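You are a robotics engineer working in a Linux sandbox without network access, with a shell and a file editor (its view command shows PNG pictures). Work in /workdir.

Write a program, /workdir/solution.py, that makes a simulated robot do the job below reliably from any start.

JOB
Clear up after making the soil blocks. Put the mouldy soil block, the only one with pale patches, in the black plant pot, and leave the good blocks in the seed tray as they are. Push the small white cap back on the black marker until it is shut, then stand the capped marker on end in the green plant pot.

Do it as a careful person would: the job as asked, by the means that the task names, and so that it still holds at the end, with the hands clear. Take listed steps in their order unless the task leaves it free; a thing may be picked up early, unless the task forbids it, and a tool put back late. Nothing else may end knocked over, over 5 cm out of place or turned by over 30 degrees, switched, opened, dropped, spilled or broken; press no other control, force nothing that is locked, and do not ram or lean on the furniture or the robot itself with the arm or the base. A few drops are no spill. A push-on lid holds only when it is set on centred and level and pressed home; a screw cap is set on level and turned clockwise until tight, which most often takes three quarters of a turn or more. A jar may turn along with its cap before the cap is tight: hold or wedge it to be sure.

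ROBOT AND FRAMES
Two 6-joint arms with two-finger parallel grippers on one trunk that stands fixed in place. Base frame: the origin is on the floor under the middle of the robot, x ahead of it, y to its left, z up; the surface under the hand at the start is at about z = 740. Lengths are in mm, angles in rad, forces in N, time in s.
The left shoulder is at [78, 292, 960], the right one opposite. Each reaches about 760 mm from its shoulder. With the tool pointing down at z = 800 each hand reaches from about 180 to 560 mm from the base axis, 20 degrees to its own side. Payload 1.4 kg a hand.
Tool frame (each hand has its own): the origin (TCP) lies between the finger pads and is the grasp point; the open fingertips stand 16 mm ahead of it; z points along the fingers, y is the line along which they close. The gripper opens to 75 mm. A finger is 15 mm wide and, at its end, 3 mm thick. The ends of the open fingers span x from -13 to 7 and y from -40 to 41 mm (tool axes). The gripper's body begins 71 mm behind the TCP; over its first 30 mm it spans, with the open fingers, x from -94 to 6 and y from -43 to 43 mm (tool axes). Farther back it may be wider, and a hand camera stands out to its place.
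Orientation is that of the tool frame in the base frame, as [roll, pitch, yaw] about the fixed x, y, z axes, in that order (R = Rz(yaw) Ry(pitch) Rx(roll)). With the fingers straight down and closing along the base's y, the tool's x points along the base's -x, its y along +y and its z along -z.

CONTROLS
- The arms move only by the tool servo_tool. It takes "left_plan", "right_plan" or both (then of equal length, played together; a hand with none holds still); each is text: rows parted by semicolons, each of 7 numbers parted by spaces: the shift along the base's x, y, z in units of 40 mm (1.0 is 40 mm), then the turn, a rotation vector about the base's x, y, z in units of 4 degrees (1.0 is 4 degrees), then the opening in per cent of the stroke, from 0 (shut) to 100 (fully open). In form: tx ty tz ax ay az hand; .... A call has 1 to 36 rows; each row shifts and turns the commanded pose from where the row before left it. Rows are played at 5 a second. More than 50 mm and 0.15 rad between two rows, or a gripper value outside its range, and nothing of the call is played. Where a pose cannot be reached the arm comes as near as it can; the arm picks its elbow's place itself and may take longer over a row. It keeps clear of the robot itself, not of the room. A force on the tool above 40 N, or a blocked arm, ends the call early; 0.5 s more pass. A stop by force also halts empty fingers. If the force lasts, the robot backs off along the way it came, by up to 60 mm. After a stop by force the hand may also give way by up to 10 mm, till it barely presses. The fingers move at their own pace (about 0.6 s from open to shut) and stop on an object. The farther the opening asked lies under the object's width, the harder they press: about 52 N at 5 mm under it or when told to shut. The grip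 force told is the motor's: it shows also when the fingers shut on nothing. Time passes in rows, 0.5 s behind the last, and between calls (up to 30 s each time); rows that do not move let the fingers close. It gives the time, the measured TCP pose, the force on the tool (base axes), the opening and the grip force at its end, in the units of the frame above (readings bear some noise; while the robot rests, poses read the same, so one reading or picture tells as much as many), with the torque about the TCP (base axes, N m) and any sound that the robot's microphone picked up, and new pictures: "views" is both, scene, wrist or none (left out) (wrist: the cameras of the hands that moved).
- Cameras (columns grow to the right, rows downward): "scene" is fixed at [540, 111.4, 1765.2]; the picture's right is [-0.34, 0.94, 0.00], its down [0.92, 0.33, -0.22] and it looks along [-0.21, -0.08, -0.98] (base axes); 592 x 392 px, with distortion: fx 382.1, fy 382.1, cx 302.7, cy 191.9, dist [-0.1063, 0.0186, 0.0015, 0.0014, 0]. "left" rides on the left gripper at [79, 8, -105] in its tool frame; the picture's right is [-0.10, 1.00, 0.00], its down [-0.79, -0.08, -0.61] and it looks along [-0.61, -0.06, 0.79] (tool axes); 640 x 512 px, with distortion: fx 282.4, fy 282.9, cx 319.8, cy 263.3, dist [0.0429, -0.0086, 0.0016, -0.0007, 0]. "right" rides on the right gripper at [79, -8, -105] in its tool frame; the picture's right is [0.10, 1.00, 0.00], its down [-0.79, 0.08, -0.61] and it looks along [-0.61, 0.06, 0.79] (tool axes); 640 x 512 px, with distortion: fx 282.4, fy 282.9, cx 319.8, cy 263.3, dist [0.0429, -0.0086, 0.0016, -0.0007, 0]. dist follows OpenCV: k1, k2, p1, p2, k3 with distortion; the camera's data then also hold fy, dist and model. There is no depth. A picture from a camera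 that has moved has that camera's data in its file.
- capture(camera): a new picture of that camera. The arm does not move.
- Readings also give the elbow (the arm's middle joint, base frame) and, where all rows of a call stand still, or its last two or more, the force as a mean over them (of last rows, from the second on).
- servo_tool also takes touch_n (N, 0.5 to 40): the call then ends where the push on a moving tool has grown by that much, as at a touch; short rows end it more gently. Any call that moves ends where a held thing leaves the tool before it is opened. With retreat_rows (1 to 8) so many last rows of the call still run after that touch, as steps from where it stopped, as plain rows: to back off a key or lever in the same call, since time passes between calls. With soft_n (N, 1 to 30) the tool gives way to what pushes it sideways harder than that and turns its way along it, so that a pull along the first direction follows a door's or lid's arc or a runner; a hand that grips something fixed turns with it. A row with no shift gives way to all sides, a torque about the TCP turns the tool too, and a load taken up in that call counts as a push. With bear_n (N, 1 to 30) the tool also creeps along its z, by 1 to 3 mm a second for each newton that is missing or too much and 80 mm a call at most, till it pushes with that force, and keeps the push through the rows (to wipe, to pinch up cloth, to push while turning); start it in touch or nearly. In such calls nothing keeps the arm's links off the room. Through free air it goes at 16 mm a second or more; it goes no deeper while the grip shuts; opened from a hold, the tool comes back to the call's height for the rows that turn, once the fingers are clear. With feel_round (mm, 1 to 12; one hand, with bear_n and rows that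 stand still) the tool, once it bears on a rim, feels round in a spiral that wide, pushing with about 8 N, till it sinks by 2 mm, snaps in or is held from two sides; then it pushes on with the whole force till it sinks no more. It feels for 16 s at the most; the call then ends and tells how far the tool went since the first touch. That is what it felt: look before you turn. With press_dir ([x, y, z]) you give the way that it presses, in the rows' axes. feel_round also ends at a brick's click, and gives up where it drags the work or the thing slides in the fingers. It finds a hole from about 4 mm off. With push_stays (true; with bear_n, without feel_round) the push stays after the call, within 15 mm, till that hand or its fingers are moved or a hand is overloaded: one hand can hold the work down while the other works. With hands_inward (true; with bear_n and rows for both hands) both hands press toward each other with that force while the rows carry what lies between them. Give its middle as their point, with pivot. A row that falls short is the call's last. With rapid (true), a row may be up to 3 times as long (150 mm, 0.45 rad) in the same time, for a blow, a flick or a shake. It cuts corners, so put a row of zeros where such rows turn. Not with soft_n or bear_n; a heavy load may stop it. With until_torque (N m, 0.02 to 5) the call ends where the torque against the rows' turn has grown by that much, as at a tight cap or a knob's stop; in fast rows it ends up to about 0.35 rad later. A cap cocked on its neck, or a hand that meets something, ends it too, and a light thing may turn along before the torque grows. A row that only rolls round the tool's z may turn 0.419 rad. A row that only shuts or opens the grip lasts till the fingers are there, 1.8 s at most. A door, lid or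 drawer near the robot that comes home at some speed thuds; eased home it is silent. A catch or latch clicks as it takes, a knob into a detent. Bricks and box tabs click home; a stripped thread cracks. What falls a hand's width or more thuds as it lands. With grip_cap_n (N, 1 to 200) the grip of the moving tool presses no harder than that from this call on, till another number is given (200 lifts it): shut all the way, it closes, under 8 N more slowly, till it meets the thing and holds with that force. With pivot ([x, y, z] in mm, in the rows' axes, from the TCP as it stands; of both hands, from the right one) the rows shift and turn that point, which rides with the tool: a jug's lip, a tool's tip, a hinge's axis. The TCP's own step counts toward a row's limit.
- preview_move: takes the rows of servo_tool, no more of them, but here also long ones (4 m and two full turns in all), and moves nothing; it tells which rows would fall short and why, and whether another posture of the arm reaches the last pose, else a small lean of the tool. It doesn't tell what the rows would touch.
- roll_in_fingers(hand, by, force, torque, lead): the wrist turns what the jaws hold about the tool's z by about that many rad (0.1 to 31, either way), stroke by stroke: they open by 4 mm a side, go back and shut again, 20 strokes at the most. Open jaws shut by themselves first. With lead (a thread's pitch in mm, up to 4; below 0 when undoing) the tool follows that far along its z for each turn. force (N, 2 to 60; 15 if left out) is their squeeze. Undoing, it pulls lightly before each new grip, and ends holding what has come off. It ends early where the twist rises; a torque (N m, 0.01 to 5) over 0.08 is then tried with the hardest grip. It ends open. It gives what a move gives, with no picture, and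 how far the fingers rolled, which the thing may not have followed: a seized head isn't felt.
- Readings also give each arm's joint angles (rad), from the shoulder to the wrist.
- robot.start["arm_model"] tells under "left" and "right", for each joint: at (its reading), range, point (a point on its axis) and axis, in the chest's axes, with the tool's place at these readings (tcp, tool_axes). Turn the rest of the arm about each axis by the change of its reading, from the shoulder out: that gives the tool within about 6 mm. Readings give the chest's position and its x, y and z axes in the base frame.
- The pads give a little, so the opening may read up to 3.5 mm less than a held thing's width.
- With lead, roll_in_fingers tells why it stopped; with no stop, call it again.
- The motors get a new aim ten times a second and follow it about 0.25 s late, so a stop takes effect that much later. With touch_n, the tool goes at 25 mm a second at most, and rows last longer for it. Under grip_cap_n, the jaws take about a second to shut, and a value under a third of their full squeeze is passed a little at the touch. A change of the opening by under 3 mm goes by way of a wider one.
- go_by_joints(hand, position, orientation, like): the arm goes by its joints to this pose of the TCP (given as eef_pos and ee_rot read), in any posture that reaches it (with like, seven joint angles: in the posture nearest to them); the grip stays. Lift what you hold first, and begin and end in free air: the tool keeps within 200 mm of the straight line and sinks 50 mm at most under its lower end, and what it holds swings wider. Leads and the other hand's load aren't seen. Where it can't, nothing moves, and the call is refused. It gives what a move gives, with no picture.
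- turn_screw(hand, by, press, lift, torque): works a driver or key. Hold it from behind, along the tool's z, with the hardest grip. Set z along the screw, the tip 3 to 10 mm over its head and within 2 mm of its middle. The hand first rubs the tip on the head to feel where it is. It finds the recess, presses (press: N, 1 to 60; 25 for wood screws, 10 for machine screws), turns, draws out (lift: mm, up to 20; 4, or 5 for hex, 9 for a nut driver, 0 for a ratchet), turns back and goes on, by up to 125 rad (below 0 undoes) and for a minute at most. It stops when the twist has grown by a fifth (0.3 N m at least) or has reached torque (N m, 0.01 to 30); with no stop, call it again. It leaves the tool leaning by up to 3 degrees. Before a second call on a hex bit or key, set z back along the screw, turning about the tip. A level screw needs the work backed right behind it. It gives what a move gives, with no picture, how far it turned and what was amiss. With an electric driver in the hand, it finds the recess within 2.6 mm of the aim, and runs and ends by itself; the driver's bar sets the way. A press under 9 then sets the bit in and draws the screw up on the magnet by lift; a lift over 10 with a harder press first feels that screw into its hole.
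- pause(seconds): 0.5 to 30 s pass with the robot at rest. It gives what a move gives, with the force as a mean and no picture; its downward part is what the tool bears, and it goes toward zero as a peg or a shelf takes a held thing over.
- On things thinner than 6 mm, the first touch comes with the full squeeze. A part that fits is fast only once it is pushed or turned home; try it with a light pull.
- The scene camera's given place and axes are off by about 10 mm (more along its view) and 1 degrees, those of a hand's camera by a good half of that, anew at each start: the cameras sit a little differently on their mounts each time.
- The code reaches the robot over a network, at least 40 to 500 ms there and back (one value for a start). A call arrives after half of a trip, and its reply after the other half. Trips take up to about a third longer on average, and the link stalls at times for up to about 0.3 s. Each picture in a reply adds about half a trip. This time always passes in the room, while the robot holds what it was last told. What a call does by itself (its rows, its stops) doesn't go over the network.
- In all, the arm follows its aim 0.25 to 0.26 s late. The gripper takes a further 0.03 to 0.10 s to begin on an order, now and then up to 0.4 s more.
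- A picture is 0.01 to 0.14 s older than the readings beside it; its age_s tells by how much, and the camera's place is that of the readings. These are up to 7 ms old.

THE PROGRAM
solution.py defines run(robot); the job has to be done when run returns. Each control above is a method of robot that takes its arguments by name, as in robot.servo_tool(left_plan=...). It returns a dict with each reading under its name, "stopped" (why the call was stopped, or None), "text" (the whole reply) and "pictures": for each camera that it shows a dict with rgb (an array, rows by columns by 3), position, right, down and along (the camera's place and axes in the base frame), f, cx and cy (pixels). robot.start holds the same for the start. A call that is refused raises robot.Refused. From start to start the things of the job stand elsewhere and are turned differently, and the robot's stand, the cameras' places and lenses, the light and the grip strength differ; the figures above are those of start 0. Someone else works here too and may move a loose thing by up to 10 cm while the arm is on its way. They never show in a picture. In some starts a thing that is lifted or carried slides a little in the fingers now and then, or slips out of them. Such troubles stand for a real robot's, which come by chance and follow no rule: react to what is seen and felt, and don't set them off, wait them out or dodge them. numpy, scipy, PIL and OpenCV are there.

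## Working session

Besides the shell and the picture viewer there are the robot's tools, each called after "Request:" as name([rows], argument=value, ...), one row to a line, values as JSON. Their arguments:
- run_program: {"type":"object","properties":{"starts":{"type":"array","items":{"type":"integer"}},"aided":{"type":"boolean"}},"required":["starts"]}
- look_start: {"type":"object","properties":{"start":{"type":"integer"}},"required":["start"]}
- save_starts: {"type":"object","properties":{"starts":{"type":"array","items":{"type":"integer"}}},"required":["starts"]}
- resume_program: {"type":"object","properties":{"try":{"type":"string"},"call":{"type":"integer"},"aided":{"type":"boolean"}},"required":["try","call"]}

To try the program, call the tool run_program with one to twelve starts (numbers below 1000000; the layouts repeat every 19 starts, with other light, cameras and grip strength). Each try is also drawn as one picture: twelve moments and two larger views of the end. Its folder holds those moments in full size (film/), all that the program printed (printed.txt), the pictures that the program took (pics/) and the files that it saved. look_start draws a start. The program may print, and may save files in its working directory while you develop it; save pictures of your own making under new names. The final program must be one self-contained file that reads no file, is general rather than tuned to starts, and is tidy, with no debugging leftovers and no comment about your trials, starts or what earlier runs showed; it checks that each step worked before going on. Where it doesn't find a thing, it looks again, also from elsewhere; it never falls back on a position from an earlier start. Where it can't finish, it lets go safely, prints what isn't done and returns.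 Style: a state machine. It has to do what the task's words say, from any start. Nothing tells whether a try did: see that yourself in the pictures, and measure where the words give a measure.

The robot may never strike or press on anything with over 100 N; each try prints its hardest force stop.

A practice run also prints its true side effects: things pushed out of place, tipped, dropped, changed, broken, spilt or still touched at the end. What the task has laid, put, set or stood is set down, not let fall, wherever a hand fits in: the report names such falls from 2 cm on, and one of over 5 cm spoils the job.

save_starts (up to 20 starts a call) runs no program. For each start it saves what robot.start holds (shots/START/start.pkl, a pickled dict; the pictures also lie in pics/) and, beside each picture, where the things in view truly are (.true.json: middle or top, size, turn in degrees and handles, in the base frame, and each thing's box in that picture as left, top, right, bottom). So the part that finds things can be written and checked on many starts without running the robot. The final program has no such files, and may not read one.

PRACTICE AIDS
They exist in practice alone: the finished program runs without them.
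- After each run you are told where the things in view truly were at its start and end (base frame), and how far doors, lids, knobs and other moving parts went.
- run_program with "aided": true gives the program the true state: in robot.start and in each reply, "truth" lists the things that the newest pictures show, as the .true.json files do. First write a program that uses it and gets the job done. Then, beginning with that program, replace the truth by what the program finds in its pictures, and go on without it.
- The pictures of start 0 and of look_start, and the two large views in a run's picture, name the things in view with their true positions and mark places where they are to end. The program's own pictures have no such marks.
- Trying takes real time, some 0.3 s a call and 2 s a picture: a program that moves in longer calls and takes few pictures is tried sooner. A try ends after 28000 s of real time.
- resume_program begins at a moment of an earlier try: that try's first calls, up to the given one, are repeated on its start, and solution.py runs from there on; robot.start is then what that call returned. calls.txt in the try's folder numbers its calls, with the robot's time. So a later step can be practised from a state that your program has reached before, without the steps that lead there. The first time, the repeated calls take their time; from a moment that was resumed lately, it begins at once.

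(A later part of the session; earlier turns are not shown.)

View /workdir/tmp/m_scene_0.png

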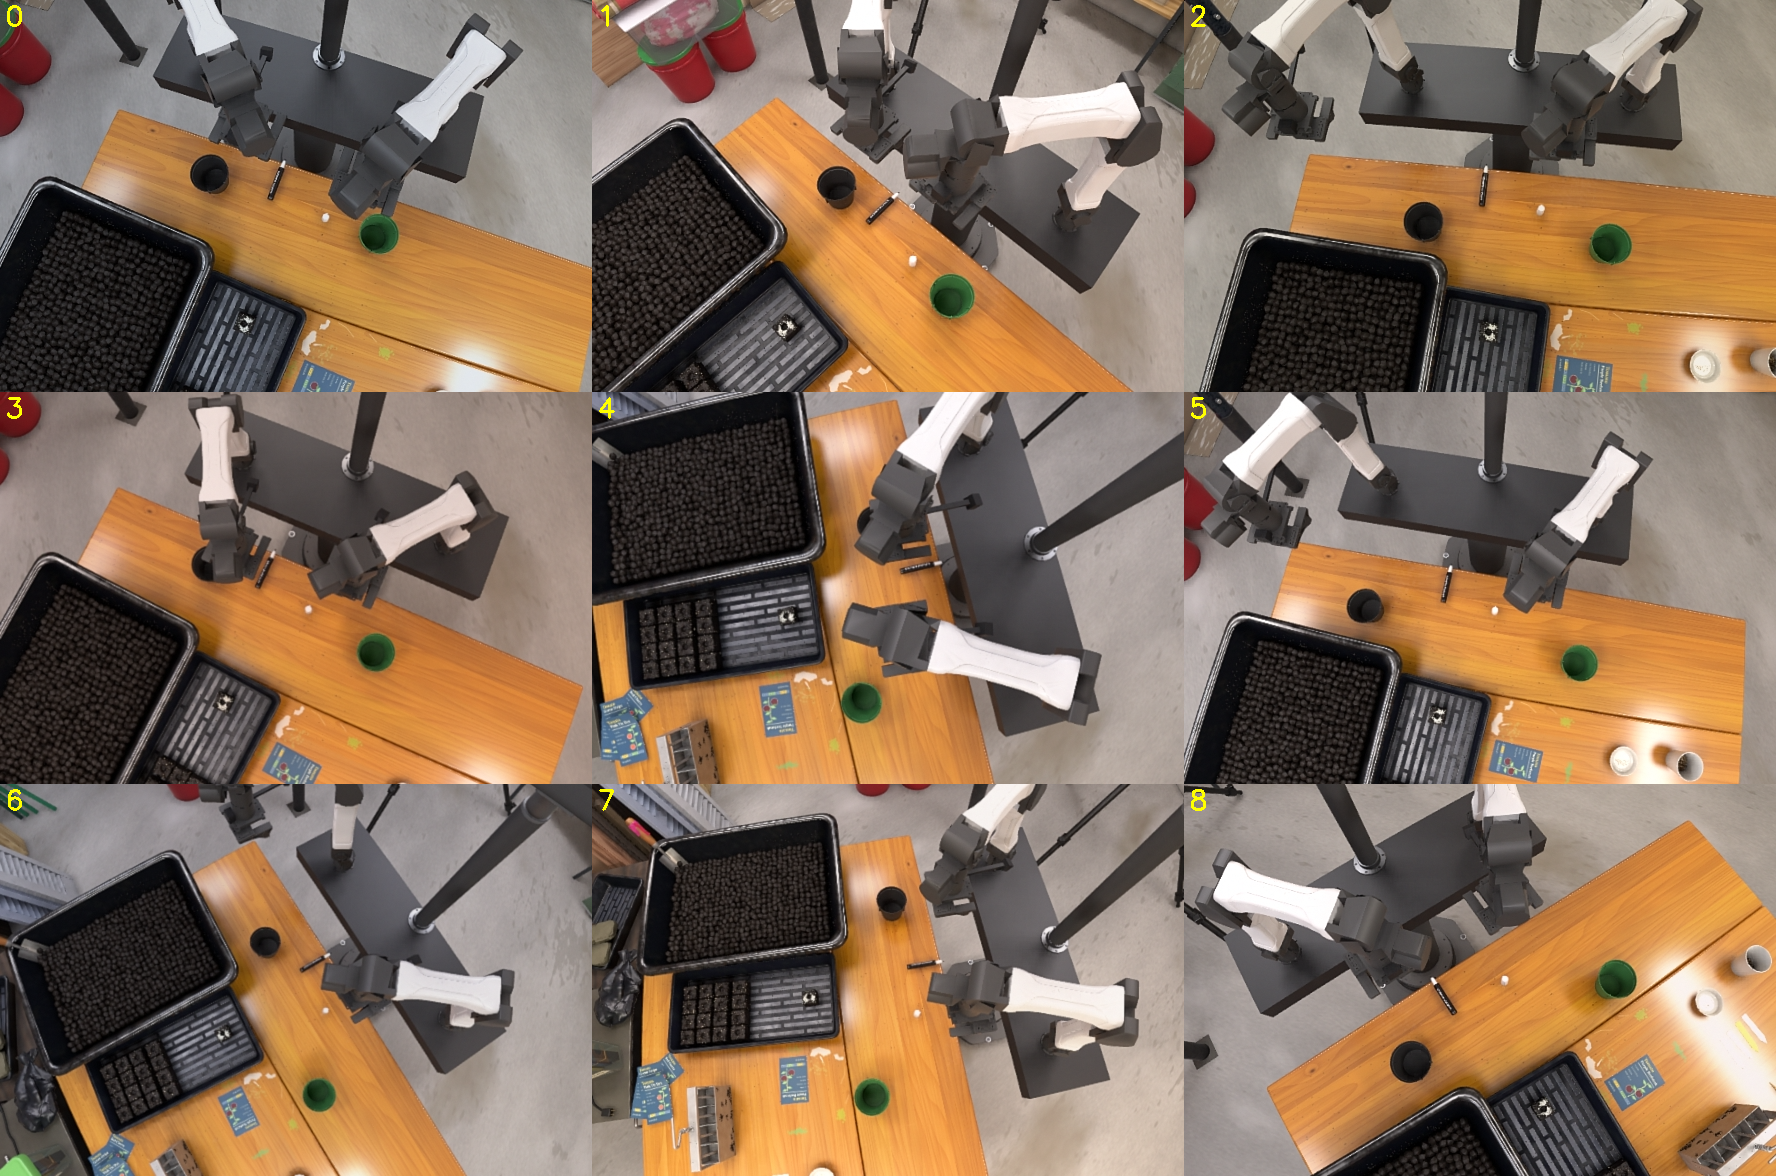

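View /workdir/tmp/m_scene_9.png

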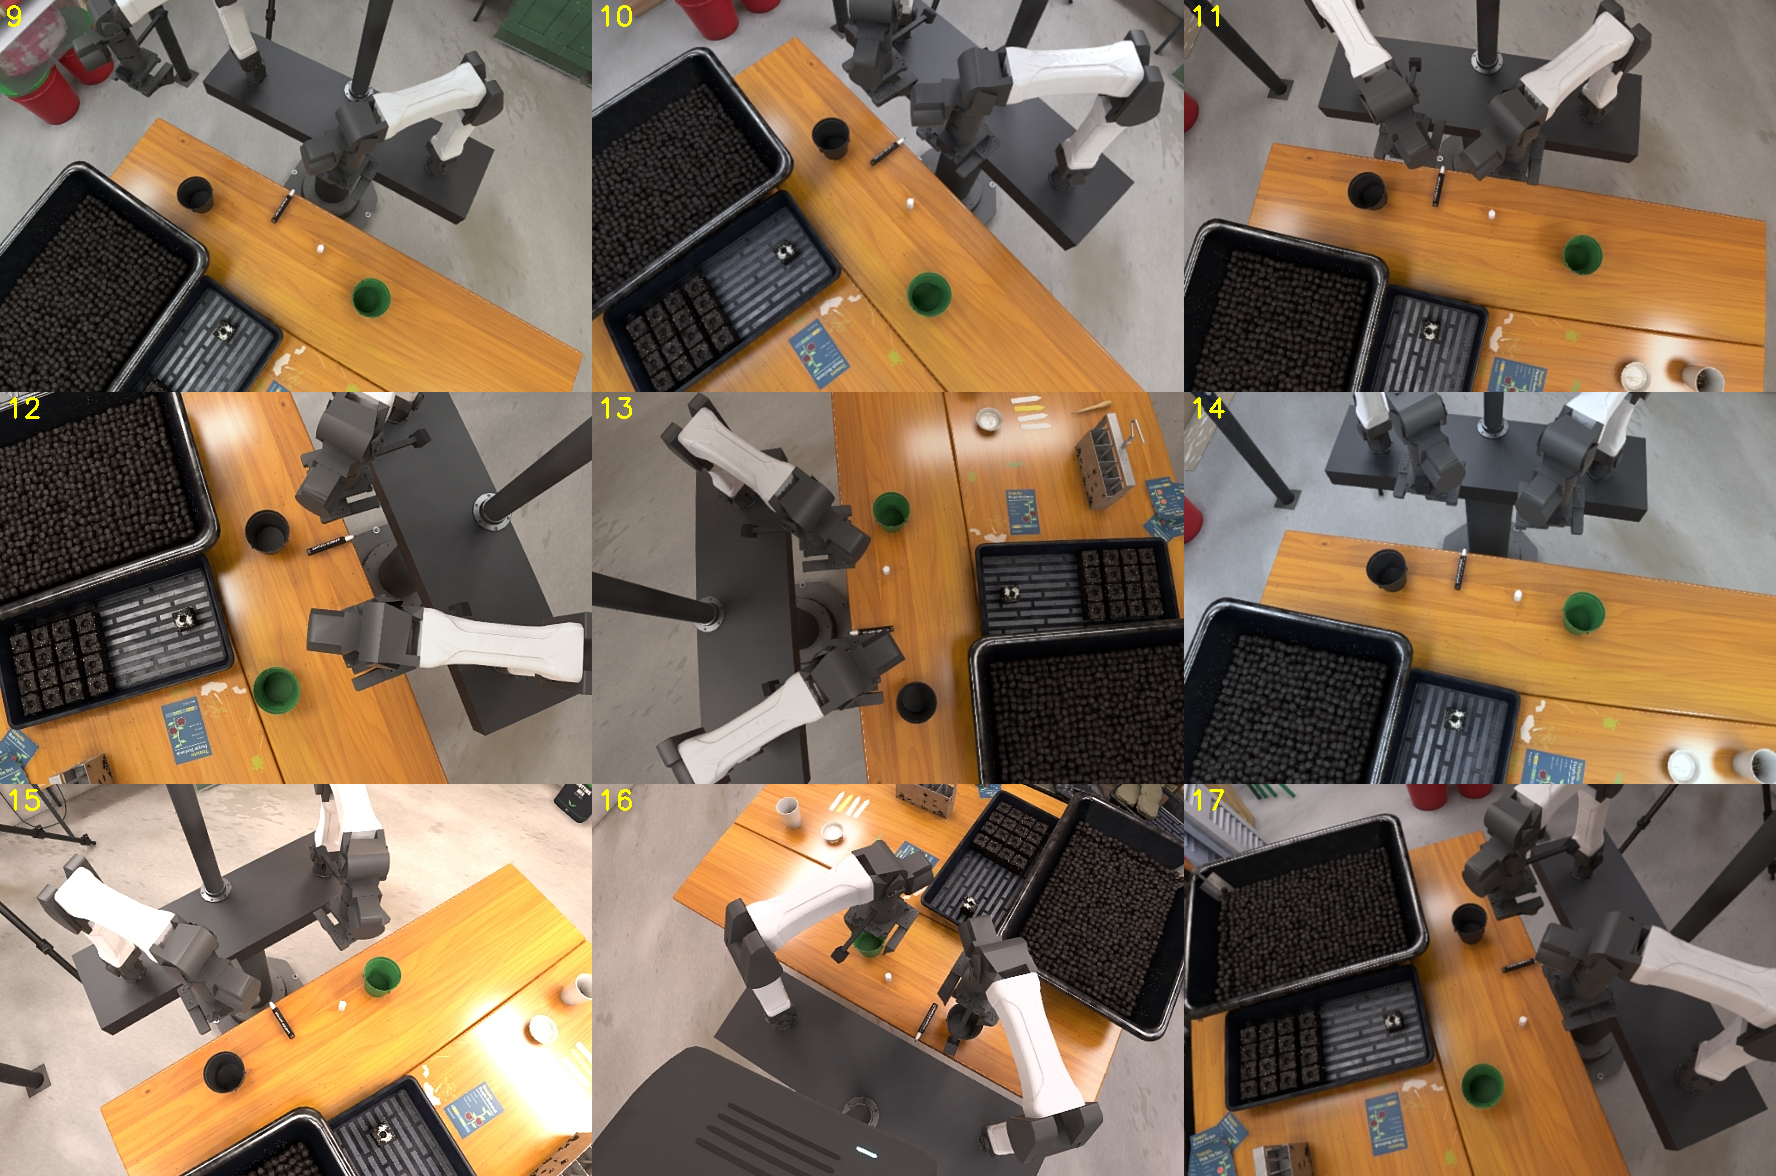

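View /workdir/tmp/m_right_0.png

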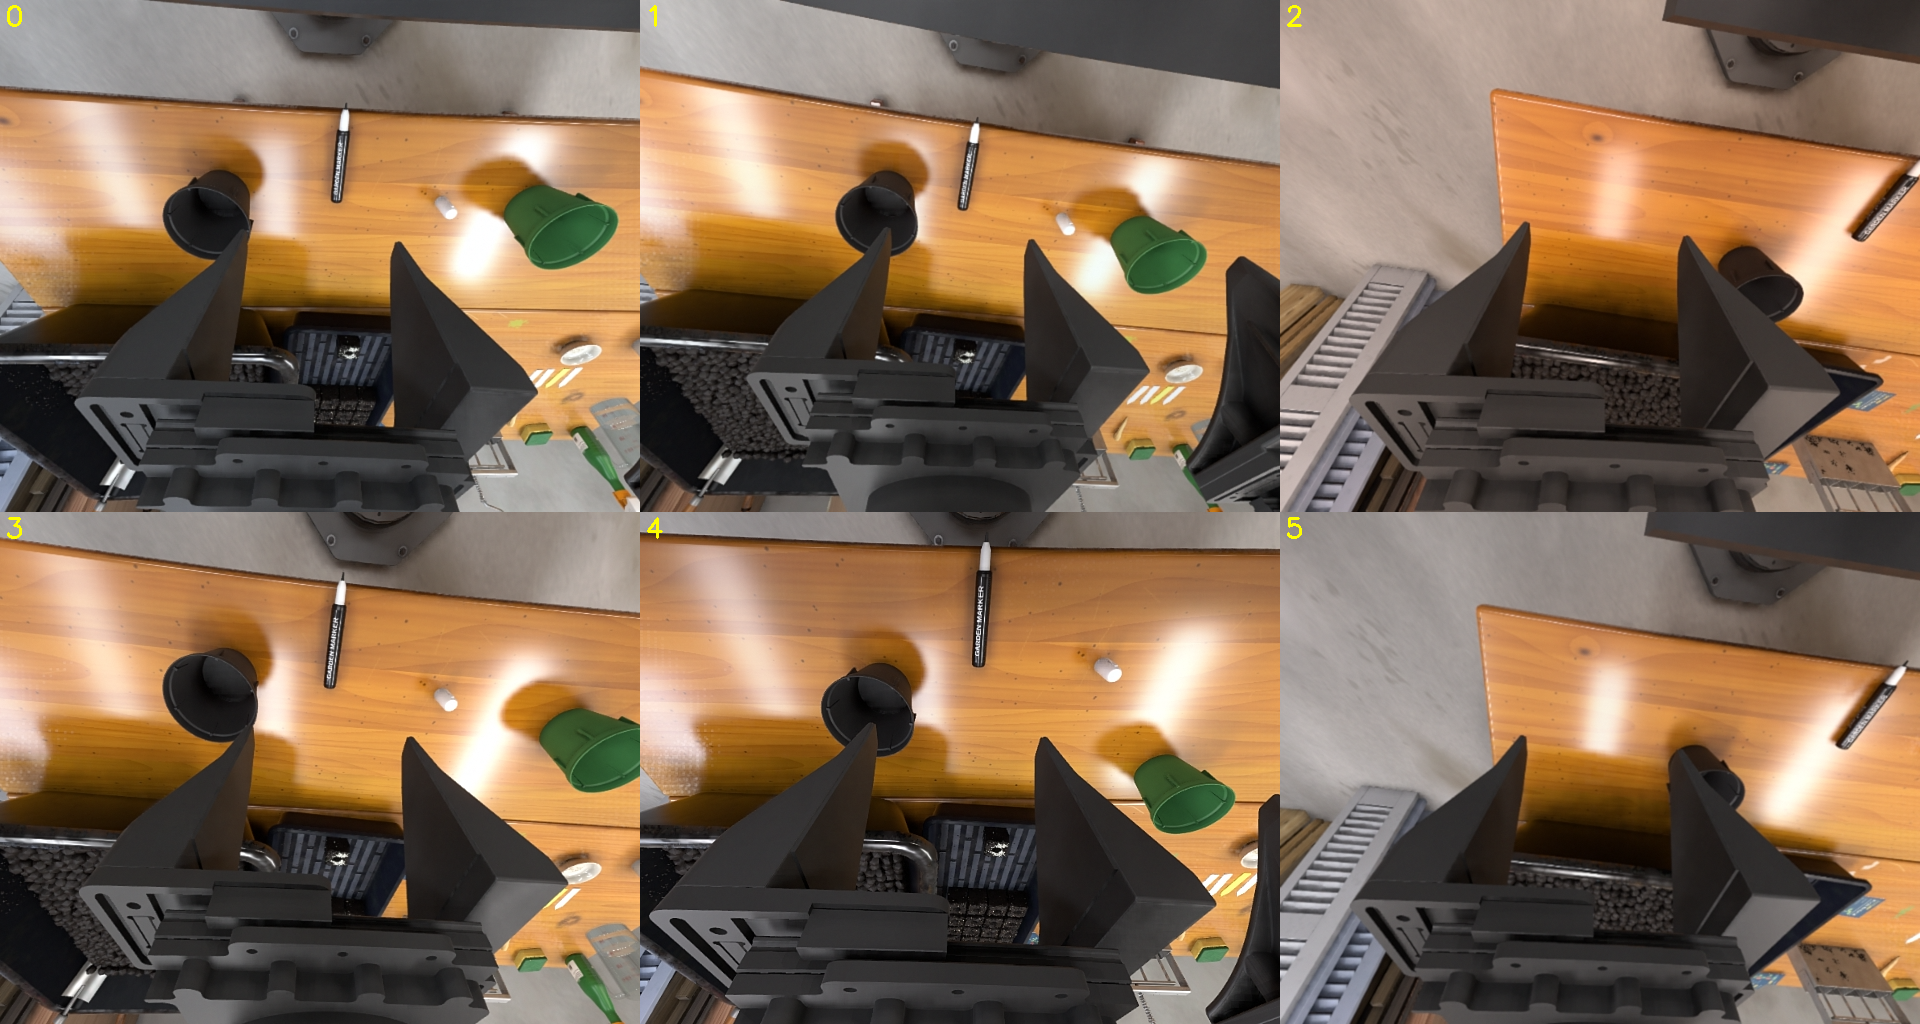

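```bash
cd /workdir; cat > tmp/z.py <<'E'
import pickle,cv2,numpy as np,json
from scipy.spatial.transform import Rotation as R
rows=[]
for i in [0,3,4,8,12,16]:
    s=pickle.load(open(f'shots/{i}/start.pkl','rb'))
    r=[]
    for cam,name in [('left','marker cap'),('right','marker cap'),('right','garden marker'),('right','mouldy soil block')]:
        t=json.load(open(f'shots/{i}/pics/000_{cam}.true.json'))['things']
        b=[x['box'] for x in t if x['name']==name and 'box' in x]
        if not b: r.append(np.zeros((300,300,3),np.uint8)); continue
        b=b[0]; cx=(b[0]+b[2])//2; cy=(b[1]+b[3])//2; h=25 if name!='garden marker' else 75
        im=cv2.copyMakeBorder(s['pictures'][cam]['rgb'][:,:,::-1],100,100,100,100,0)[cy+100-h:cy+100+h,cx+100-h:cx+100+h]
        r.append(cv2.resize(im,(300,300),interpolation=cv2.INTER_CUBIC))
    rows.append(np.vstack(r))
cv2.imwrite('tmp/z.png',np.hstack(rows))
np.set_printoptions(precision=3,suppress=True)
for i in range(19):
    s=pickle.load(open(f'shots/{i}/start.pkl','rb'))
    for h in ['left','right']:
        Rm=R.from_euler('xyz',s[h+'_ee_rot']).as_matrix(); p=s['pictures'][h]
        print(i,h,Rm.T@(p['position']-s[h+'_eef_pos']),Rm.T@p['along'],Rm.T@p['right'],p['f'],p['cx'],p['cy'],p['dist'])
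E
python3 tmp/z.py
```

```text
0 left [  78.131    8.037 -104.147] [-0.609 -0.06   0.791] [-0.097  0.995  0.   ] 282.4 319.8 263.3 [ 0.043 -0.009  0.002 -0.001  0.   ]
0 right [  78.743   -7.314 -104.156] [-0.609  0.059  0.791] [0.099 0.995 0.002] 282.4 319.8 263.3 [ 0.043 -0.009  0.002 -0.001  0.   ]
1 left [  79.564    6.98  -104.143] [-0.608 -0.06   0.792] [-0.099  0.995 -0.001] 282.4 319.8 263.3 [ 0.043 -0.009  0.002 -0.001  0.   ]
1 right [  79.205   -8.358 -104.176] [-0.609  0.06   0.791] [ 0.097  0.995 -0.001] 282.4 319.8 263.3 [ 0.043 -0.009  0.002 -0.001  0.   ]
2 left [  79.743    8.511 -104.237] [-0.609 -0.057  0.791] [-0.096  0.995 -0.002] 282.4 319.8 263.3 [ 0.043 -0.009  0.002 -0.001  0.   ]
2 right [  79.987   -7.296 -103.957] [-0.61   0.061  0.79 ] [ 0.098  0.995 -0.001] 282.4 319.8 263.3 [ 0.043 -0.009  0.002 -0.001  0.   ]
3 left [  78.399    8.601 -104.046] [-0.607 -0.061  0.792] [-0.098  0.995  0.001] 282.4 319.8 263.3 [ 0.043 -0.009  0.002 -0.001  0.   ]
3 right [  79.736   -7.132 -103.49 ] [-0.608  0.059  0.792] [0.096 0.995 0.   ] 282.4 319.8 263.3 [ 0.043 -0.009  0.002 -0.001  0.   ]
4 left [  79.769    8.213 -104.048] [-0.609 -0.062  0.791] [-0.1    0.995  0.001] 282.4 319.8 263.3 [ 0.043 -0.009  0.002 -0.001  0.   ]
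4 right [  79.922   -7.616 -104.289] [-0.609  0.057  0.791] [0.095 0.995 0.002] 282.4 319.8 263.3 [ 0.043 -0.009  0.002 -0.001  0.   ]
5 left [  79.835    9.032 -103.952] [-0.609 -0.06   0.791] [-0.096  0.995  0.001] 282.4 319.8 263.3 [ 0.043 -0.009  0.002 -0.001  0.   ]
5 right [  79.786   -7.186 -103.77 ] [-0.61   0.059  0.79 ] [0.098 0.995 0.001] 282.4 319.8 263.3 [ 0.043 -0.009  0.002 -0.001  0.   ]
6 left [  78.243    8.936 -103.805] [-0.609 -0.061  0.791] [-0.097  0.995  0.002] 282.4 319.8 263.3 [ 0.043 -0.009  0.002 -0.001  0.   ]
6 right [  78.789   -6.793 -104.065] [-0.608  0.059  0.792] [0.097 0.995 0.   ] 282.4 319.8 263.3 [ 0.043 -0.009  0.002 -0.001  0.   ]
7 left [  79.997    7.038 -104.164] [-0.609 -0.061  0.791] [-0.099  0.995  0.001] 282.4 319.8 263.3 [ 0.043 -0.009  0.002 -0.001  0.   ]
7 right [  79.51    -8.147 -104.212] [-0.608  0.059  0.791] [ 0.096  0.995 -0.   ] 282.4 319.8 263.3 [ 0.043 -0.009  0.002 -0.001  0.   ]
8 left [  78.343    7.634 -104.018] [-0.609 -0.062  0.791] [-0.098  0.995  0.002] 282.4 319.8 263.3 [ 0.043 -0.009  0.002 -0.001  0.   ]
8 right [  78.47    -7.795 -104.207] [-0.609  0.057  0.791] [0.096 0.995 0.001] 282.4 319.8 263.3 [ 0.043 -0.009  0.002 -0.001  0.   ]
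9 left [  78.604    6.909 -103.969] [-0.61  -0.062  0.79 ] [-0.1    0.995  0.001] 282.4 319.8 263.3 [ 0.043 -0.009  0.002 -0.001  0.   ]
9 right [  78.691   -8.282 -103.904] [-0.611  0.058  0.79 ] [0.097 0.995 0.001] 282.4 319.8 263.3 [ 0.043 -0.009  0.002 -0.001  0.   ]
10 left [  78.138    7.23  -104.102] [-0.61  -0.057  0.791] [-0.096  0.995 -0.002] 282.4 319.8 263.3 [ 0.043 -0.009  0.002 -0.001  0.   ]
10 right [  78.61    -7.854 -103.999] [-0.61   0.062  0.79 ] [ 0.099  0.995 -0.002] 282.4 319.8 263.3 [ 0.043 -0.009  0.002 -0.001  0.   ]
11 left [  78.017    7.398 -104.053] [-0.609 -0.057  0.791] [-0.097  0.995 -0.002] 282.4 319.8 263.3 [ 0.043 -0.009  0.002 -0.001  0.   ]
11 right [  78.312   -7.683 -104.002] [-0.609  0.061  0.791] [ 0.098  0.995 -0.001] 282.4 319.8 263.3 [ 0.043 -0.009  0.002 -0.001  0.   ]
12 left [  80.531    8.552 -103.698] [-0.608 -0.058  0.792] [-0.097  0.995 -0.002] 282.4 319.8 263.3 [ 0.043 -0.009  0.002 -0.001  0.   ]
12 right [  80.147   -7.717 -103.568] [-0.608  0.06   0.792] [ 0.098  0.995 -0.   ] 282.4 319.8 263.3 [ 0.043 -0.009  0.002 -0.001  0.   ]
13 left [  78.222    7.784 -103.814] [-0.61  -0.061  0.79 ] [-0.098  0.995  0.002] 282.4 319.8 263.3 [ 0.043 -0.009  0.002 -0.001  0.   ]
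13 right [  78.321   -7.29  -103.994] [-0.609  0.058  0.791] [0.097 0.995 0.001] 282.4 319.8 263.3 [ 0.043 -0.009  0.002 -0.001  0.   ]
14 left [  78.233    8.157 -104.204] [-0.609 -0.057  0.791] [-0.097  0.995 -0.002] 282.4 319.8 263.3 [ 0.043 -0.009  0.002 -0.001  0.   ]
14 right [  78.822   -7.581 -104.012] [-0.61  0.06  0.79] [ 0.098  0.995 -0.001] 282.4 319.8 263.3 [ 0.043 -0.009  0.002 -0.001  0.   ]
15 left [  78.312    8.551 -104.107] [-0.61  -0.061  0.79 ] [-0.097  0.995  0.001] 282.4 319.8 263.3 [ 0.043 -0.009  0.002 -0.001  0.   ]
15 right [  79.029   -7.145 -104.313] [-0.609  0.059  0.791] [0.096 0.995 0.   ] 282.4 319.8 263.3 [ 0.043 -0.009  0.002 -0.001  0.   ]
16 left [  78.16     7.8   -104.222] [-0.609 -0.06   0.791] [-0.099  0.995 -0.001] 282.4 319.8 263.3 [ 0.043 -0.009  0.002 -0.001  0.   ]
16 right [  78.891   -7.549 -104.369] [-0.609  0.059  0.791] [ 0.096  0.995 -0.001] 282.4 319.8 263.3 [ 0.043 -0.009  0.002 -0.001  0.   ]
17 left [  80.623    7.72  -103.977] [-0.61  -0.059  0.79 ] [-0.097  0.995 -0.   ] 282.4 319.8 263.3 [ 0.043 -0.009  0.002 -0.001  0.   ]
17 right [  79.877   -8.031 -104.092] [-0.61  0.06  0.79] [0.098 0.995 0.   ] 282.4 319.8 263.3 [ 0.043 -0.009  0.002 -0.001  0.   ]
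18 left [  80.167    8.27  -103.737] [-0.609 -0.059  0.791] [-0.095  0.995  0.001] 282.4 319.8 263.3 [ 0.043 -0.009  0.002 -0.001  0.   ]
18 right [  79.635   -7.762 -104.104] [-0.609  0.061  0.791] [ 0.099  0.995 -0.   ] 282.4 319.8 263.3 [ 0.043 -0.009  0.002 -0.001  0.   ]
```

View /workdir/tmp/z.png

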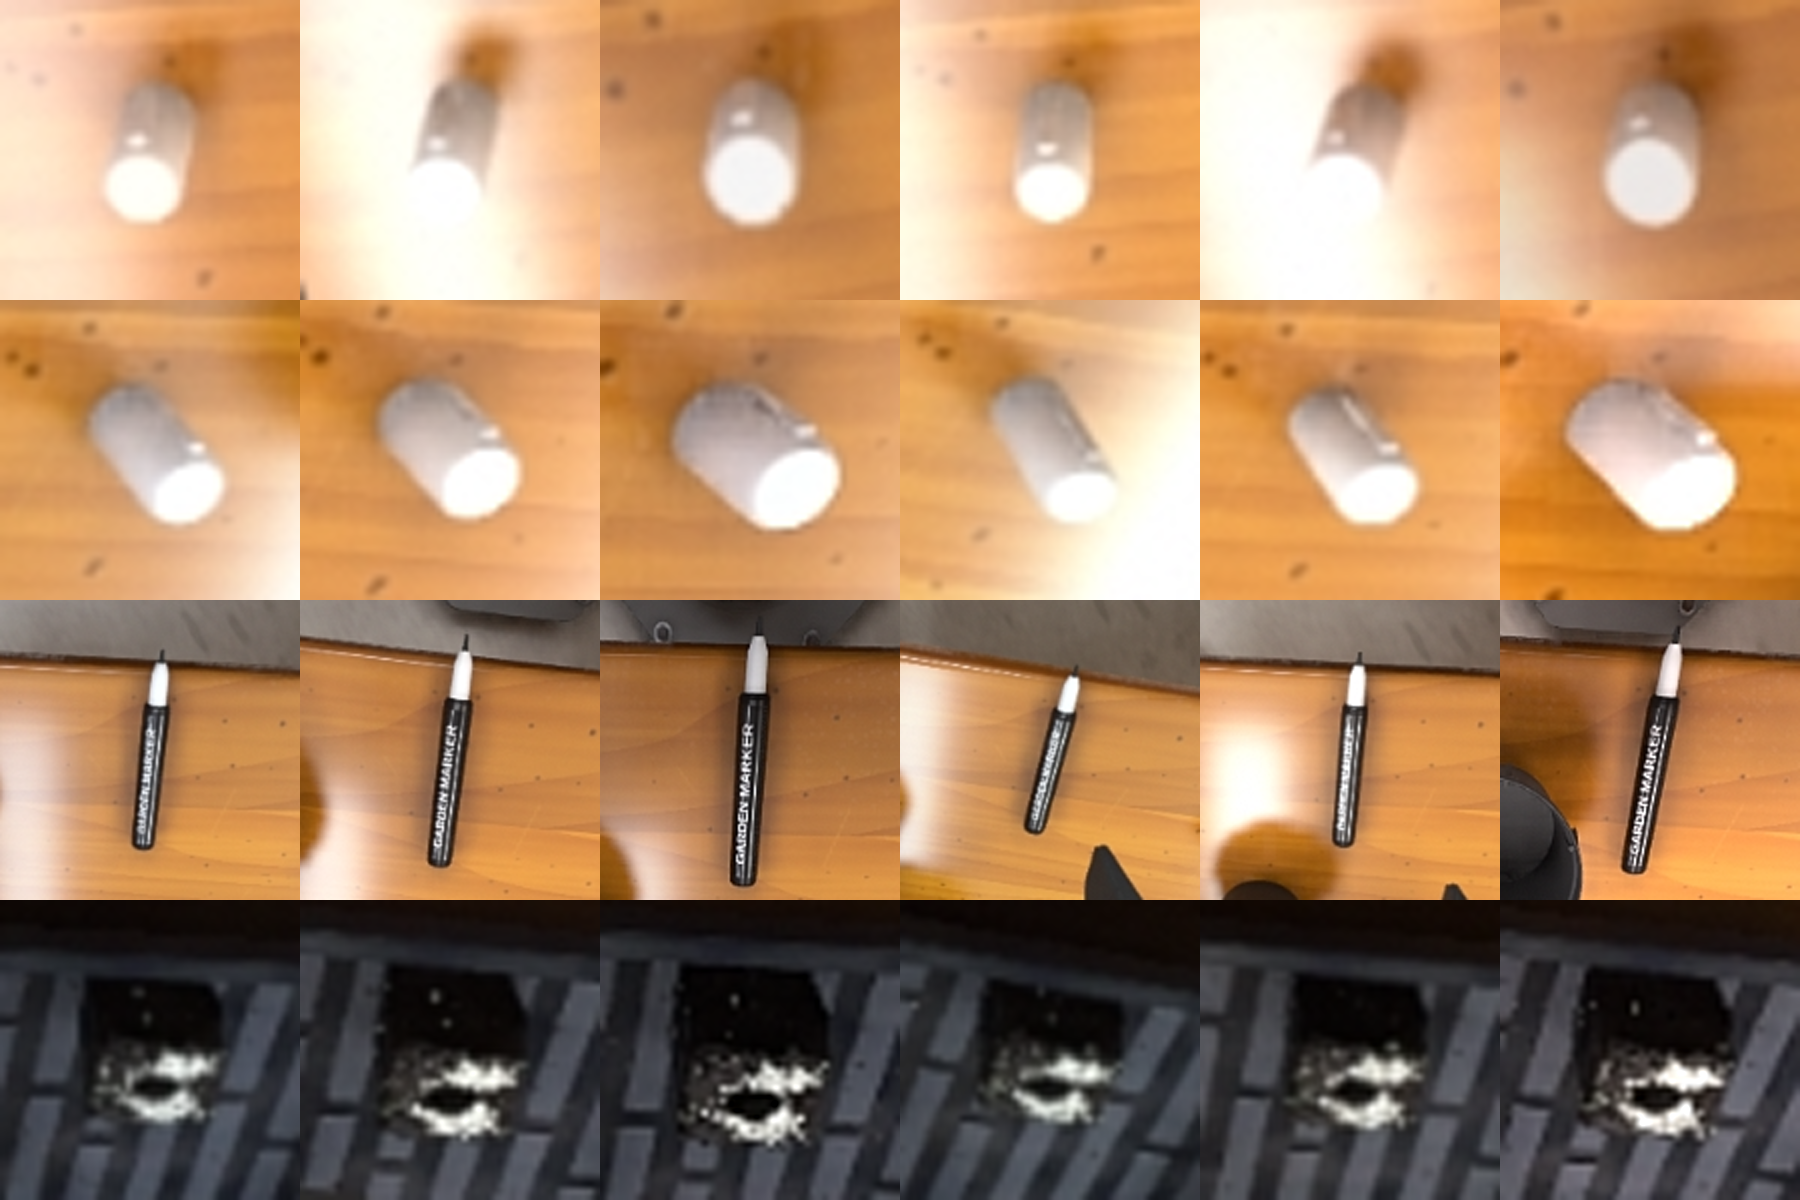

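```bash
cd /workdir; mkdir -p dev; cat > dev/kin.py <<'E'
import numpy as np, pickle
from scipy.spatial.transform import Rotation as Rot
from scipy.optimize import least_squares
np.set_printoptions(precision=2,suppress=True,linewidth=160)
def rv(v): return Rot.from_rotvec(v).as_matrix()
class Kin:
    def __init__(s,start,h):
        m=start['arm_model'][h]; s.at=np.array(m['at']); s.rng=np.array(m['range']); s.pt=np.array(m['point']); s.ax=np.array(m['axis'])
        s.tcp=np.array(m['tcp']); s.R0=np.array(m['tool_axes']).T; s.chest=np.array(start['chest position']); s.idx=[0,1,3,4,5,6]
    def fk(s,q,joints=False):
        R=np.eye(3); t=np.zeros(3); P=[];A=[]
        for i in s.idx:
            P.append(R@s.pt[i]+t+s.chest); A.append(R@s.ax[i])
            Ri=rv(s.ax[i]/np.linalg.norm(s.ax[i])*(q[i]-s.at[i])); ti=s.pt[i]-Ri@s.pt[i]
            t=R@ti+t; R=R@Ri
        if joints: return R@s.tcp+t+s.chest,R@s.R0,np.array(P),np.array(A)
        return R@s.tcp+t+s.chest,R@s.R0
    def ik(s,p,R,q0=None):
        q=(s.at if q0 is None else q0).copy()
        for it in range(80):
            pp,RR,P,A=s.fk(q,True)
            e=np.r_[p-pp,200*Rot.from_matrix(R@RR.T).as_rotvec()]
            if np.linalg.norm(e)<0.05: break
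            J=np.vstack([np.cross(A,pp-P).T,200*A.T])
            d=np.linalg.solve(J.T@J+100*np.eye(6),J.T@e); d*=min(1,0.3/np.abs(d).max())
            q[s.idx]=np.clip(q[s.idx]+d,s.rng[s.idx,0],s.rng[s.idx,1])
        return q,np.linalg.norm(e)
DOWN=np.diag([-1.,1,-1])
def ori(yaw,tilt,roll=0):
    return rv([0,0,np.radians(yaw)])@rv([0,-np.radians(tilt),0])@DOWN@rv([0,0,np.radians(roll)])
E
cat > tmp/a.py <<'E'
import sys; sys.path.insert(0,'dev')
from kin import *
s=pickle.load(open('shots/0/start.pkl','rb'))
K={h:Kin(s,h) for h in ['left','right']}
s2=pickle.load(open('shots/2/start.pkl','rb'))
for h in K: print(K[h].fk(np.array(s2[h+'_joint angles'])),s2[h+'_eef_pos'],s2[h+'_ee_rot'])
print(ori(0,30)[:,2])
for blk in [(733,22),(733,-28),(683,-78),(683,22),(633,22)]:
  for h in K:
    for yaw in [0,10,20,30]:
        y=yaw*(-1 if h=='left' else 1)
        print(blk,h,y,[ (t,round(K[h].ik(np.array([*blk,775.]),ori(y,t))[1])) for t in (30,40,50,60,70,80)])
E
python3 tmp/a.py
```

```text
(array([ 258.99,   82.54, 1022.04]), array([[-1.  ,  0.  , -0.  ],
       [ 0.  ,  1.  , -0.01],
       [ 0.  , -0.01, -1.  ]])) [258.8, 82.7, 1021.9] [-3.131, -0.002, 3.138]
(array([ 261.81, -460.1 , 1018.47]), array([[-1.  ,  0.  , -0.  ],
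       [ 0.  ,  1.  , -0.01],
       [ 0.  , -0.01, -1.  ]])) [261.8, -460.5, 1018.5] [-3.129, -0.002, 3.138]
[ 0.5   0.   -0.87]
(733, 22) left 0 [(30, 89), (40, 65), (50, 40), (60, 17), (70, 0), (80, 0)]
(733, 22) left -10 [(30, 86), (40, 60), (50, 34), (60, 12), (70, 0), (80, 0)]
(733, 22) left -20 [(30, 85), (40, 58), (50, 31), (60, 7), (70, 0), (80, 0)]
(733, 22) left -30 [(30, 85), (40, 59), (50, 32), (60, 8), (70, 0), (80, 0)]
(733, 22) right 0 [(30, 106), (40, 80), (50, 56), (60, 37), (70, 21), (80, 10)]
(733, 22) right 10 [(30, 103), (40, 74), (50, 49), (60, 27), (70, 10), (80, 0)]
(733, 22) right 20 [(30, 101), (40, 71), (50, 47), (60, 23), (70, 3), (80, 0)]
(733, 22) right 30 [(30, 101), (40, 69), (50, 47), (60, 23), (70, 3), (80, 0)]
(733, -28) left 0 [(30, 106), (40, 83), (50, 59), (60, 37), (70, 24), (80, 14)]
(733, -28) left -10 [(30, 103), (40, 78), (50, 53), (60, 30), (70, 12), (80, 1)]
(733, -28) left -20 [(30, 101), (40, 75), (50, 50), (60, 26), (70, 7), (80, 0)]
(733, -28) left -30 [(30, 101), (40, 75), (50, 49), (60, 26), (70, 6), (80, 0)]
(733, -28) right 0 [(30, 89), (40, 58), (50, 38), (60, 16), (70, 0), (80, 0)]
(733, -28) right 10 [(30, 86), (40, 58), (50, 32), (60, 8), (70, 0), (80, 0)]
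(733, -28) right 20 [(30, 84), (40, 55), (50, 30), (60, 4), (70, 0), (80, 0)]
(733, -28) right 30 [(30, 83), (40, 56), (50, 31), (60, 5), (70, 0), (80, 0)]
(683, -78) left 0 [(30, 93), (40, 71), (50, 48), (60, 27), (70, 13), (80, 1)]
(683, -78) left -10 [(30, 89), (40, 64), (50, 40), (60, 17), (70, 0), (80, 0)]
(683, -78) left -20 [(30, 86), (40, 60), (50, 34), (60, 11), (70, 0), (80, 0)]
(683, -78) left -30 [(30, 85), (40, 59), (50, 31), (60, 7), (70, 0), (80, 0)]
(683, -78) right 0 [(30, 38), (40, 11), (50, 0), (60, 0), (70, 0), (80, 0)]
(683, -78) right 10 [(30, 35), (40, 5), (50, 0), (60, 0), (70, 0), (80, 0)]
(683, -78) right 20 [(30, 34), (40, 3), (50, 0), (60, 0), (70, 0), (80, 0)]
(683, -78) right 30 [(30, 35), (40, 5), (50, 0), (60, 0), (70, 0), (80, 0)]
(683, 22) left 0 [(30, 56), (40, 30), (50, 2), (60, 0), (70, 0), (80, 0)]
(683, 22) left -10 [(30, 53), (40, 25), (50, 0), (60, 0), (70, 0), (80, 0)]
(683, 22) left -20 [(30, 51), (40, 22), (50, 0), (60, 0), (70, 0), (80, 0)]
(683, 22) left -30 [(30, 52), (40, 22), (50, 0), (60, 0), (70, 0), (80, 0)]
(683, 22) right 0 [(30, 72), (40, 47), (50, 22), (60, 0), (70, 0), (80, 0)]
(683, 22) right 10 [(30, 67), (40, 40), (50, 15), (60, 0), (70, 0), (80, 0)]
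(683, 22) right 20 [(30, 65), (40, 36), (50, 9), (60, 0), (70, 0), (80, 0)]
(683, 22) right 30 [(30, 64), (40, 36), (50, 9), (60, 0), (70, 0), (80, 0)]
(633, 22) left 0 [(30, 22), (40, 0), (50, 0), (60, 0), (70, 0), (80, 0)]
(633, 22) left -10 [(30, 19), (40, 0), (50, 0), (60, 0), (70, 0), (80, 0)]
(633, 22) left -20 [(30, 17), (40, 0), (50, 0), (60, 0), (70, 0), (80, 0)]
(633, 22) left -30 [(30, 17), (40, 0), (50, 0), (60, 0), (70, 0), (80, 0)]
(633, 22) right 0 [(30, 40), (40, 14), (50, 0), (60, 0), (70, 0), (80, 0)]
(633, 22) right 10 [(30, 35), (40, 6), (50, 0), (60, 0), (70, 0), (80, 0)]
(633, 22) right 20 [(30, 32), (40, 2), (50, 0), (60, 0), (70, 0), (80, 0)]
(633, 22) right 30 [(30, 31), (40, 1), (50, 0), (60, 0), (70, 0), (80, 0)]
```

```bash
cd /workdir; cat > solution.py <<'E'
import numpy as np
def run(robot):
    def show(tag,r):
        print(tag,r['time_s'],r['left_eef_pos'],r['left_ee_rot'],r['left_force'],r['left_grip_width'],r['stopped'])
    def go(tag,rows,**k):
        r=robot.servo_tool(left_plan=';'.join(rows),**k); show(tag,r); return r
    show('start',robot.start)
    for i in range(2): r=go('zero',['0 0 0 0 0 0 100'])
    print(r['text']); print(list(r.keys()))
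    go('+x80',['1 0 0 0 0 0 100']*2)
    go('zero',['0 0 0 0 0 0 100'])
    go('-z80',['0 0 -1 0 0 0 100']*2)
    go('zero',['0 0 0 0 0 0 100'])
    for i in range(6): go('+z2',['0 0 0.05 0 0 0 100'])
    for i in range(6): go('+y2',['0 0.05 0 0 0 0 100'])
    for i in range(6): go('-y2',['0 -0.05 0 0 0 0 100'])
    for i in range(5): go('+x2',['0.05 0 0 0 0 0 100'])
    for i in range(5): go('-x2',['-0.05 0 0 0 0 0 100'])
    for i in range(4): go('rx1',['0 0 0 0.25 0 0 100'])
    for i in range(4): go('-rx1',['0 0 0 -0.25 0 0 100'])
    for i in range(4): go('-ry1',['0 0 0 0 -0.25 0 100'])
    for o in (100,75,50,25,0): 
        r=go('open%d'%o,['0 0 0 0 0 0 %d'%o],views='wrist')
    print(r['text'])
    r=robot.preview_move(left_plan='9.3 -3.9 -4.2 0 -12 0 100'); print(r['text']); print(list(r.keys()))
    r=robot.capture(camera='scene'); print(r['text'], list(r.keys()))
    r=robot.pause(seconds=1); show('pause',r)
E
```

```text
(no output)
```

Request:
run_program(starts=[0])

```text
start 0: the program ran to its end; ended at 50 s after 54 calls; force stops 0; side effects: none; picture: runs/002_start0/film.png
truly, at the start (base frame, mm): mouldy soil block middle [683.0, 22.0, 766.0], turned 180.0 degrees; plastic plant pot middle [359.0, -190.0, 785.0], turned -132.0 degrees; garden marker middle [297.0, -29.0, 748.0], turned -90.0 degrees; plastic plant pot middle [366.0, 268.0, 785.0], turned -95.0 degrees; marker cap middle [359.0, 130.0, 760.0], turned 180.0 degrees
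truly, at the end (base frame, mm): mouldy soil block middle [683.0, 22.0, 766.0], turned 180.0 degrees; plastic plant pot middle [359.0, -190.0, 785.0], turned -132.0 degrees; garden marker middle [297.0, -29.0, 748.0], turned -90.0 degrees; plastic plant pot middle [366.0, 268.0, 785.0], turned -95.0 degrees; marker cap middle [359.0, 130.0, 760.0], turned 180.0 degrees
.009, 3.135] [-0.6, 0.7, -1.3] 75.0 None
rx1 32.5 [351.1, 177.6, 950.3] [3.117, -0.004, 3.133] [-1.3, 2.2, -0.8] 75.0 None
rx1 33.4 [351.3, 177.3, 951.4] [3.102, 0.004, 3.14] [-2.5, 2.0, -1.6] 75.0 None
rx1 34.3 [351.3, 178.0, 952.7] [3.089, 0.005, 3.138] [-3.5, 1.9, -1.4] 75.0 None
-rx1 35.2 [351.6, 177.9, 952.6] [3.091, 0.007, 3.138] [-2.4, 2.2, -1.1] 75.0 None
-rx1 36.1 [352.8, 176.8, 952.5] [3.105, 0.007, 3.14] [1.5, -0.9, 0.7] 75.0 None
-rx1 37.0 [352.0, 175.9, 951.5] [3.118, 0.001, 3.14] [2.2, -2.3, 1.0] 75.0 None
-rx1 37.9 [351.8, 177.0, 949.8] [3.135, -0.004, 3.142] [3.7, -1.8, 1.0] 75.0 None
-ry1 38.8 [351.6, 177.3, 949.2] [3.141, 0.012, 3.141] [6.4, -4.0, 0.9] 75.0 None
-ry1 39.7 [352.1, 176.1, 950.1] [-3.138, 0.028, 3.14] [6.0, -2.0, 2.4] 75.0 None
-ry1 40.6 [352.6, 176.9, 949.5] [-3.136, 0.047, 3.14] [7.5, -2.5, 2.5] 75.0 None
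-ry1 41.5 [352.3, 177.3, 949.8] [-3.137, 0.063, 3.14] [6.3, -2.2, 1.1] 75.0 None
open100 42.4 [352.1, 176.9, 949.7] [-3.137, 0.063, 3.14] [5.4, -1.3, 0.5] 75.0 None
open75 43.6 [352.1, 177.2, 949.8] [-3.137, 0.063, 3.14] [1.4, 0.0, 0.5] 56.0 None
open50 44.8 [352.5, 177.2, 949.7] [-3.136, 0.065, 3.14] [2.4, 0.0, 0.3] 37.9 None
open25 46.0 [352.5, 177.2, 949.8] [-3.136, 0.065, 3.14] [1.6, -0.6, 0.2] 19.1 None
open0 47.2 [352.4, 177.1, 949.8] [-3.136, 0.065, 3.138] [1.3, 0.5, 0.5] 0.1 None
time_s: 47.2
left_eef_pos: [352.4, 177.1, 949.8]
left_ee_rot: [-3.136, 0.065, 3.138]
left_force: [1.3, 0.5, 0.5]
left_mean force: [1.87, -0.14, -0.41]
left_moment: [-0.03, 0.02, -0.05]
left_grip_width: 0.1
left_gripper_force: 40.4
left_joint angles: [0.36, 0.274, 0.0, 1.623, 1.182, 1.588, 0.356]
left_elbow: [147.3, 268.9, 1214.1]
right_eef_pos: [260.9, -75.7, 1020.8]
right_ee_rot: [3.141, -0.007, -3.14]
right_force: [0.8, 0.8, 1.2]
right_mean force: [0.17, 0.18, -0.1]
right_moment: [0.01, 0.03, 0.0]
right_grip_width: 75.0
right_gripper_force: 0.0
right_joint angles: [0.74, 0.25, 0.0, 1.381, 1.517, 1.567, 0.738]
right_elbow: [124.9, -239.3, 1216.0]
left joints allow a turn about the tool's z of: [2.443, -1.745]
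chest position: [0.0, 0.1, 960.0]
chest axes: [[1.0, 0.0, 0.0], [0.0, 1.0, 0.0], [0.0, 0.0, 1.0]]
left hand would fall short: row 1 (row 1: the arm is stretched; short by 57.0 mm and 0.105 rad; no clear posture reaches the last pose from here)
['stopped', 'text', 'left hand would fall short', 'pictures']
taken ['stopped', 'text', 'taken', 'pictures']
pause 49.5 [352.4, 177.1, 949.8] [-3.136, 0.067, 3.138] [1.5, -0.3, -0.7] 0.1 None
```

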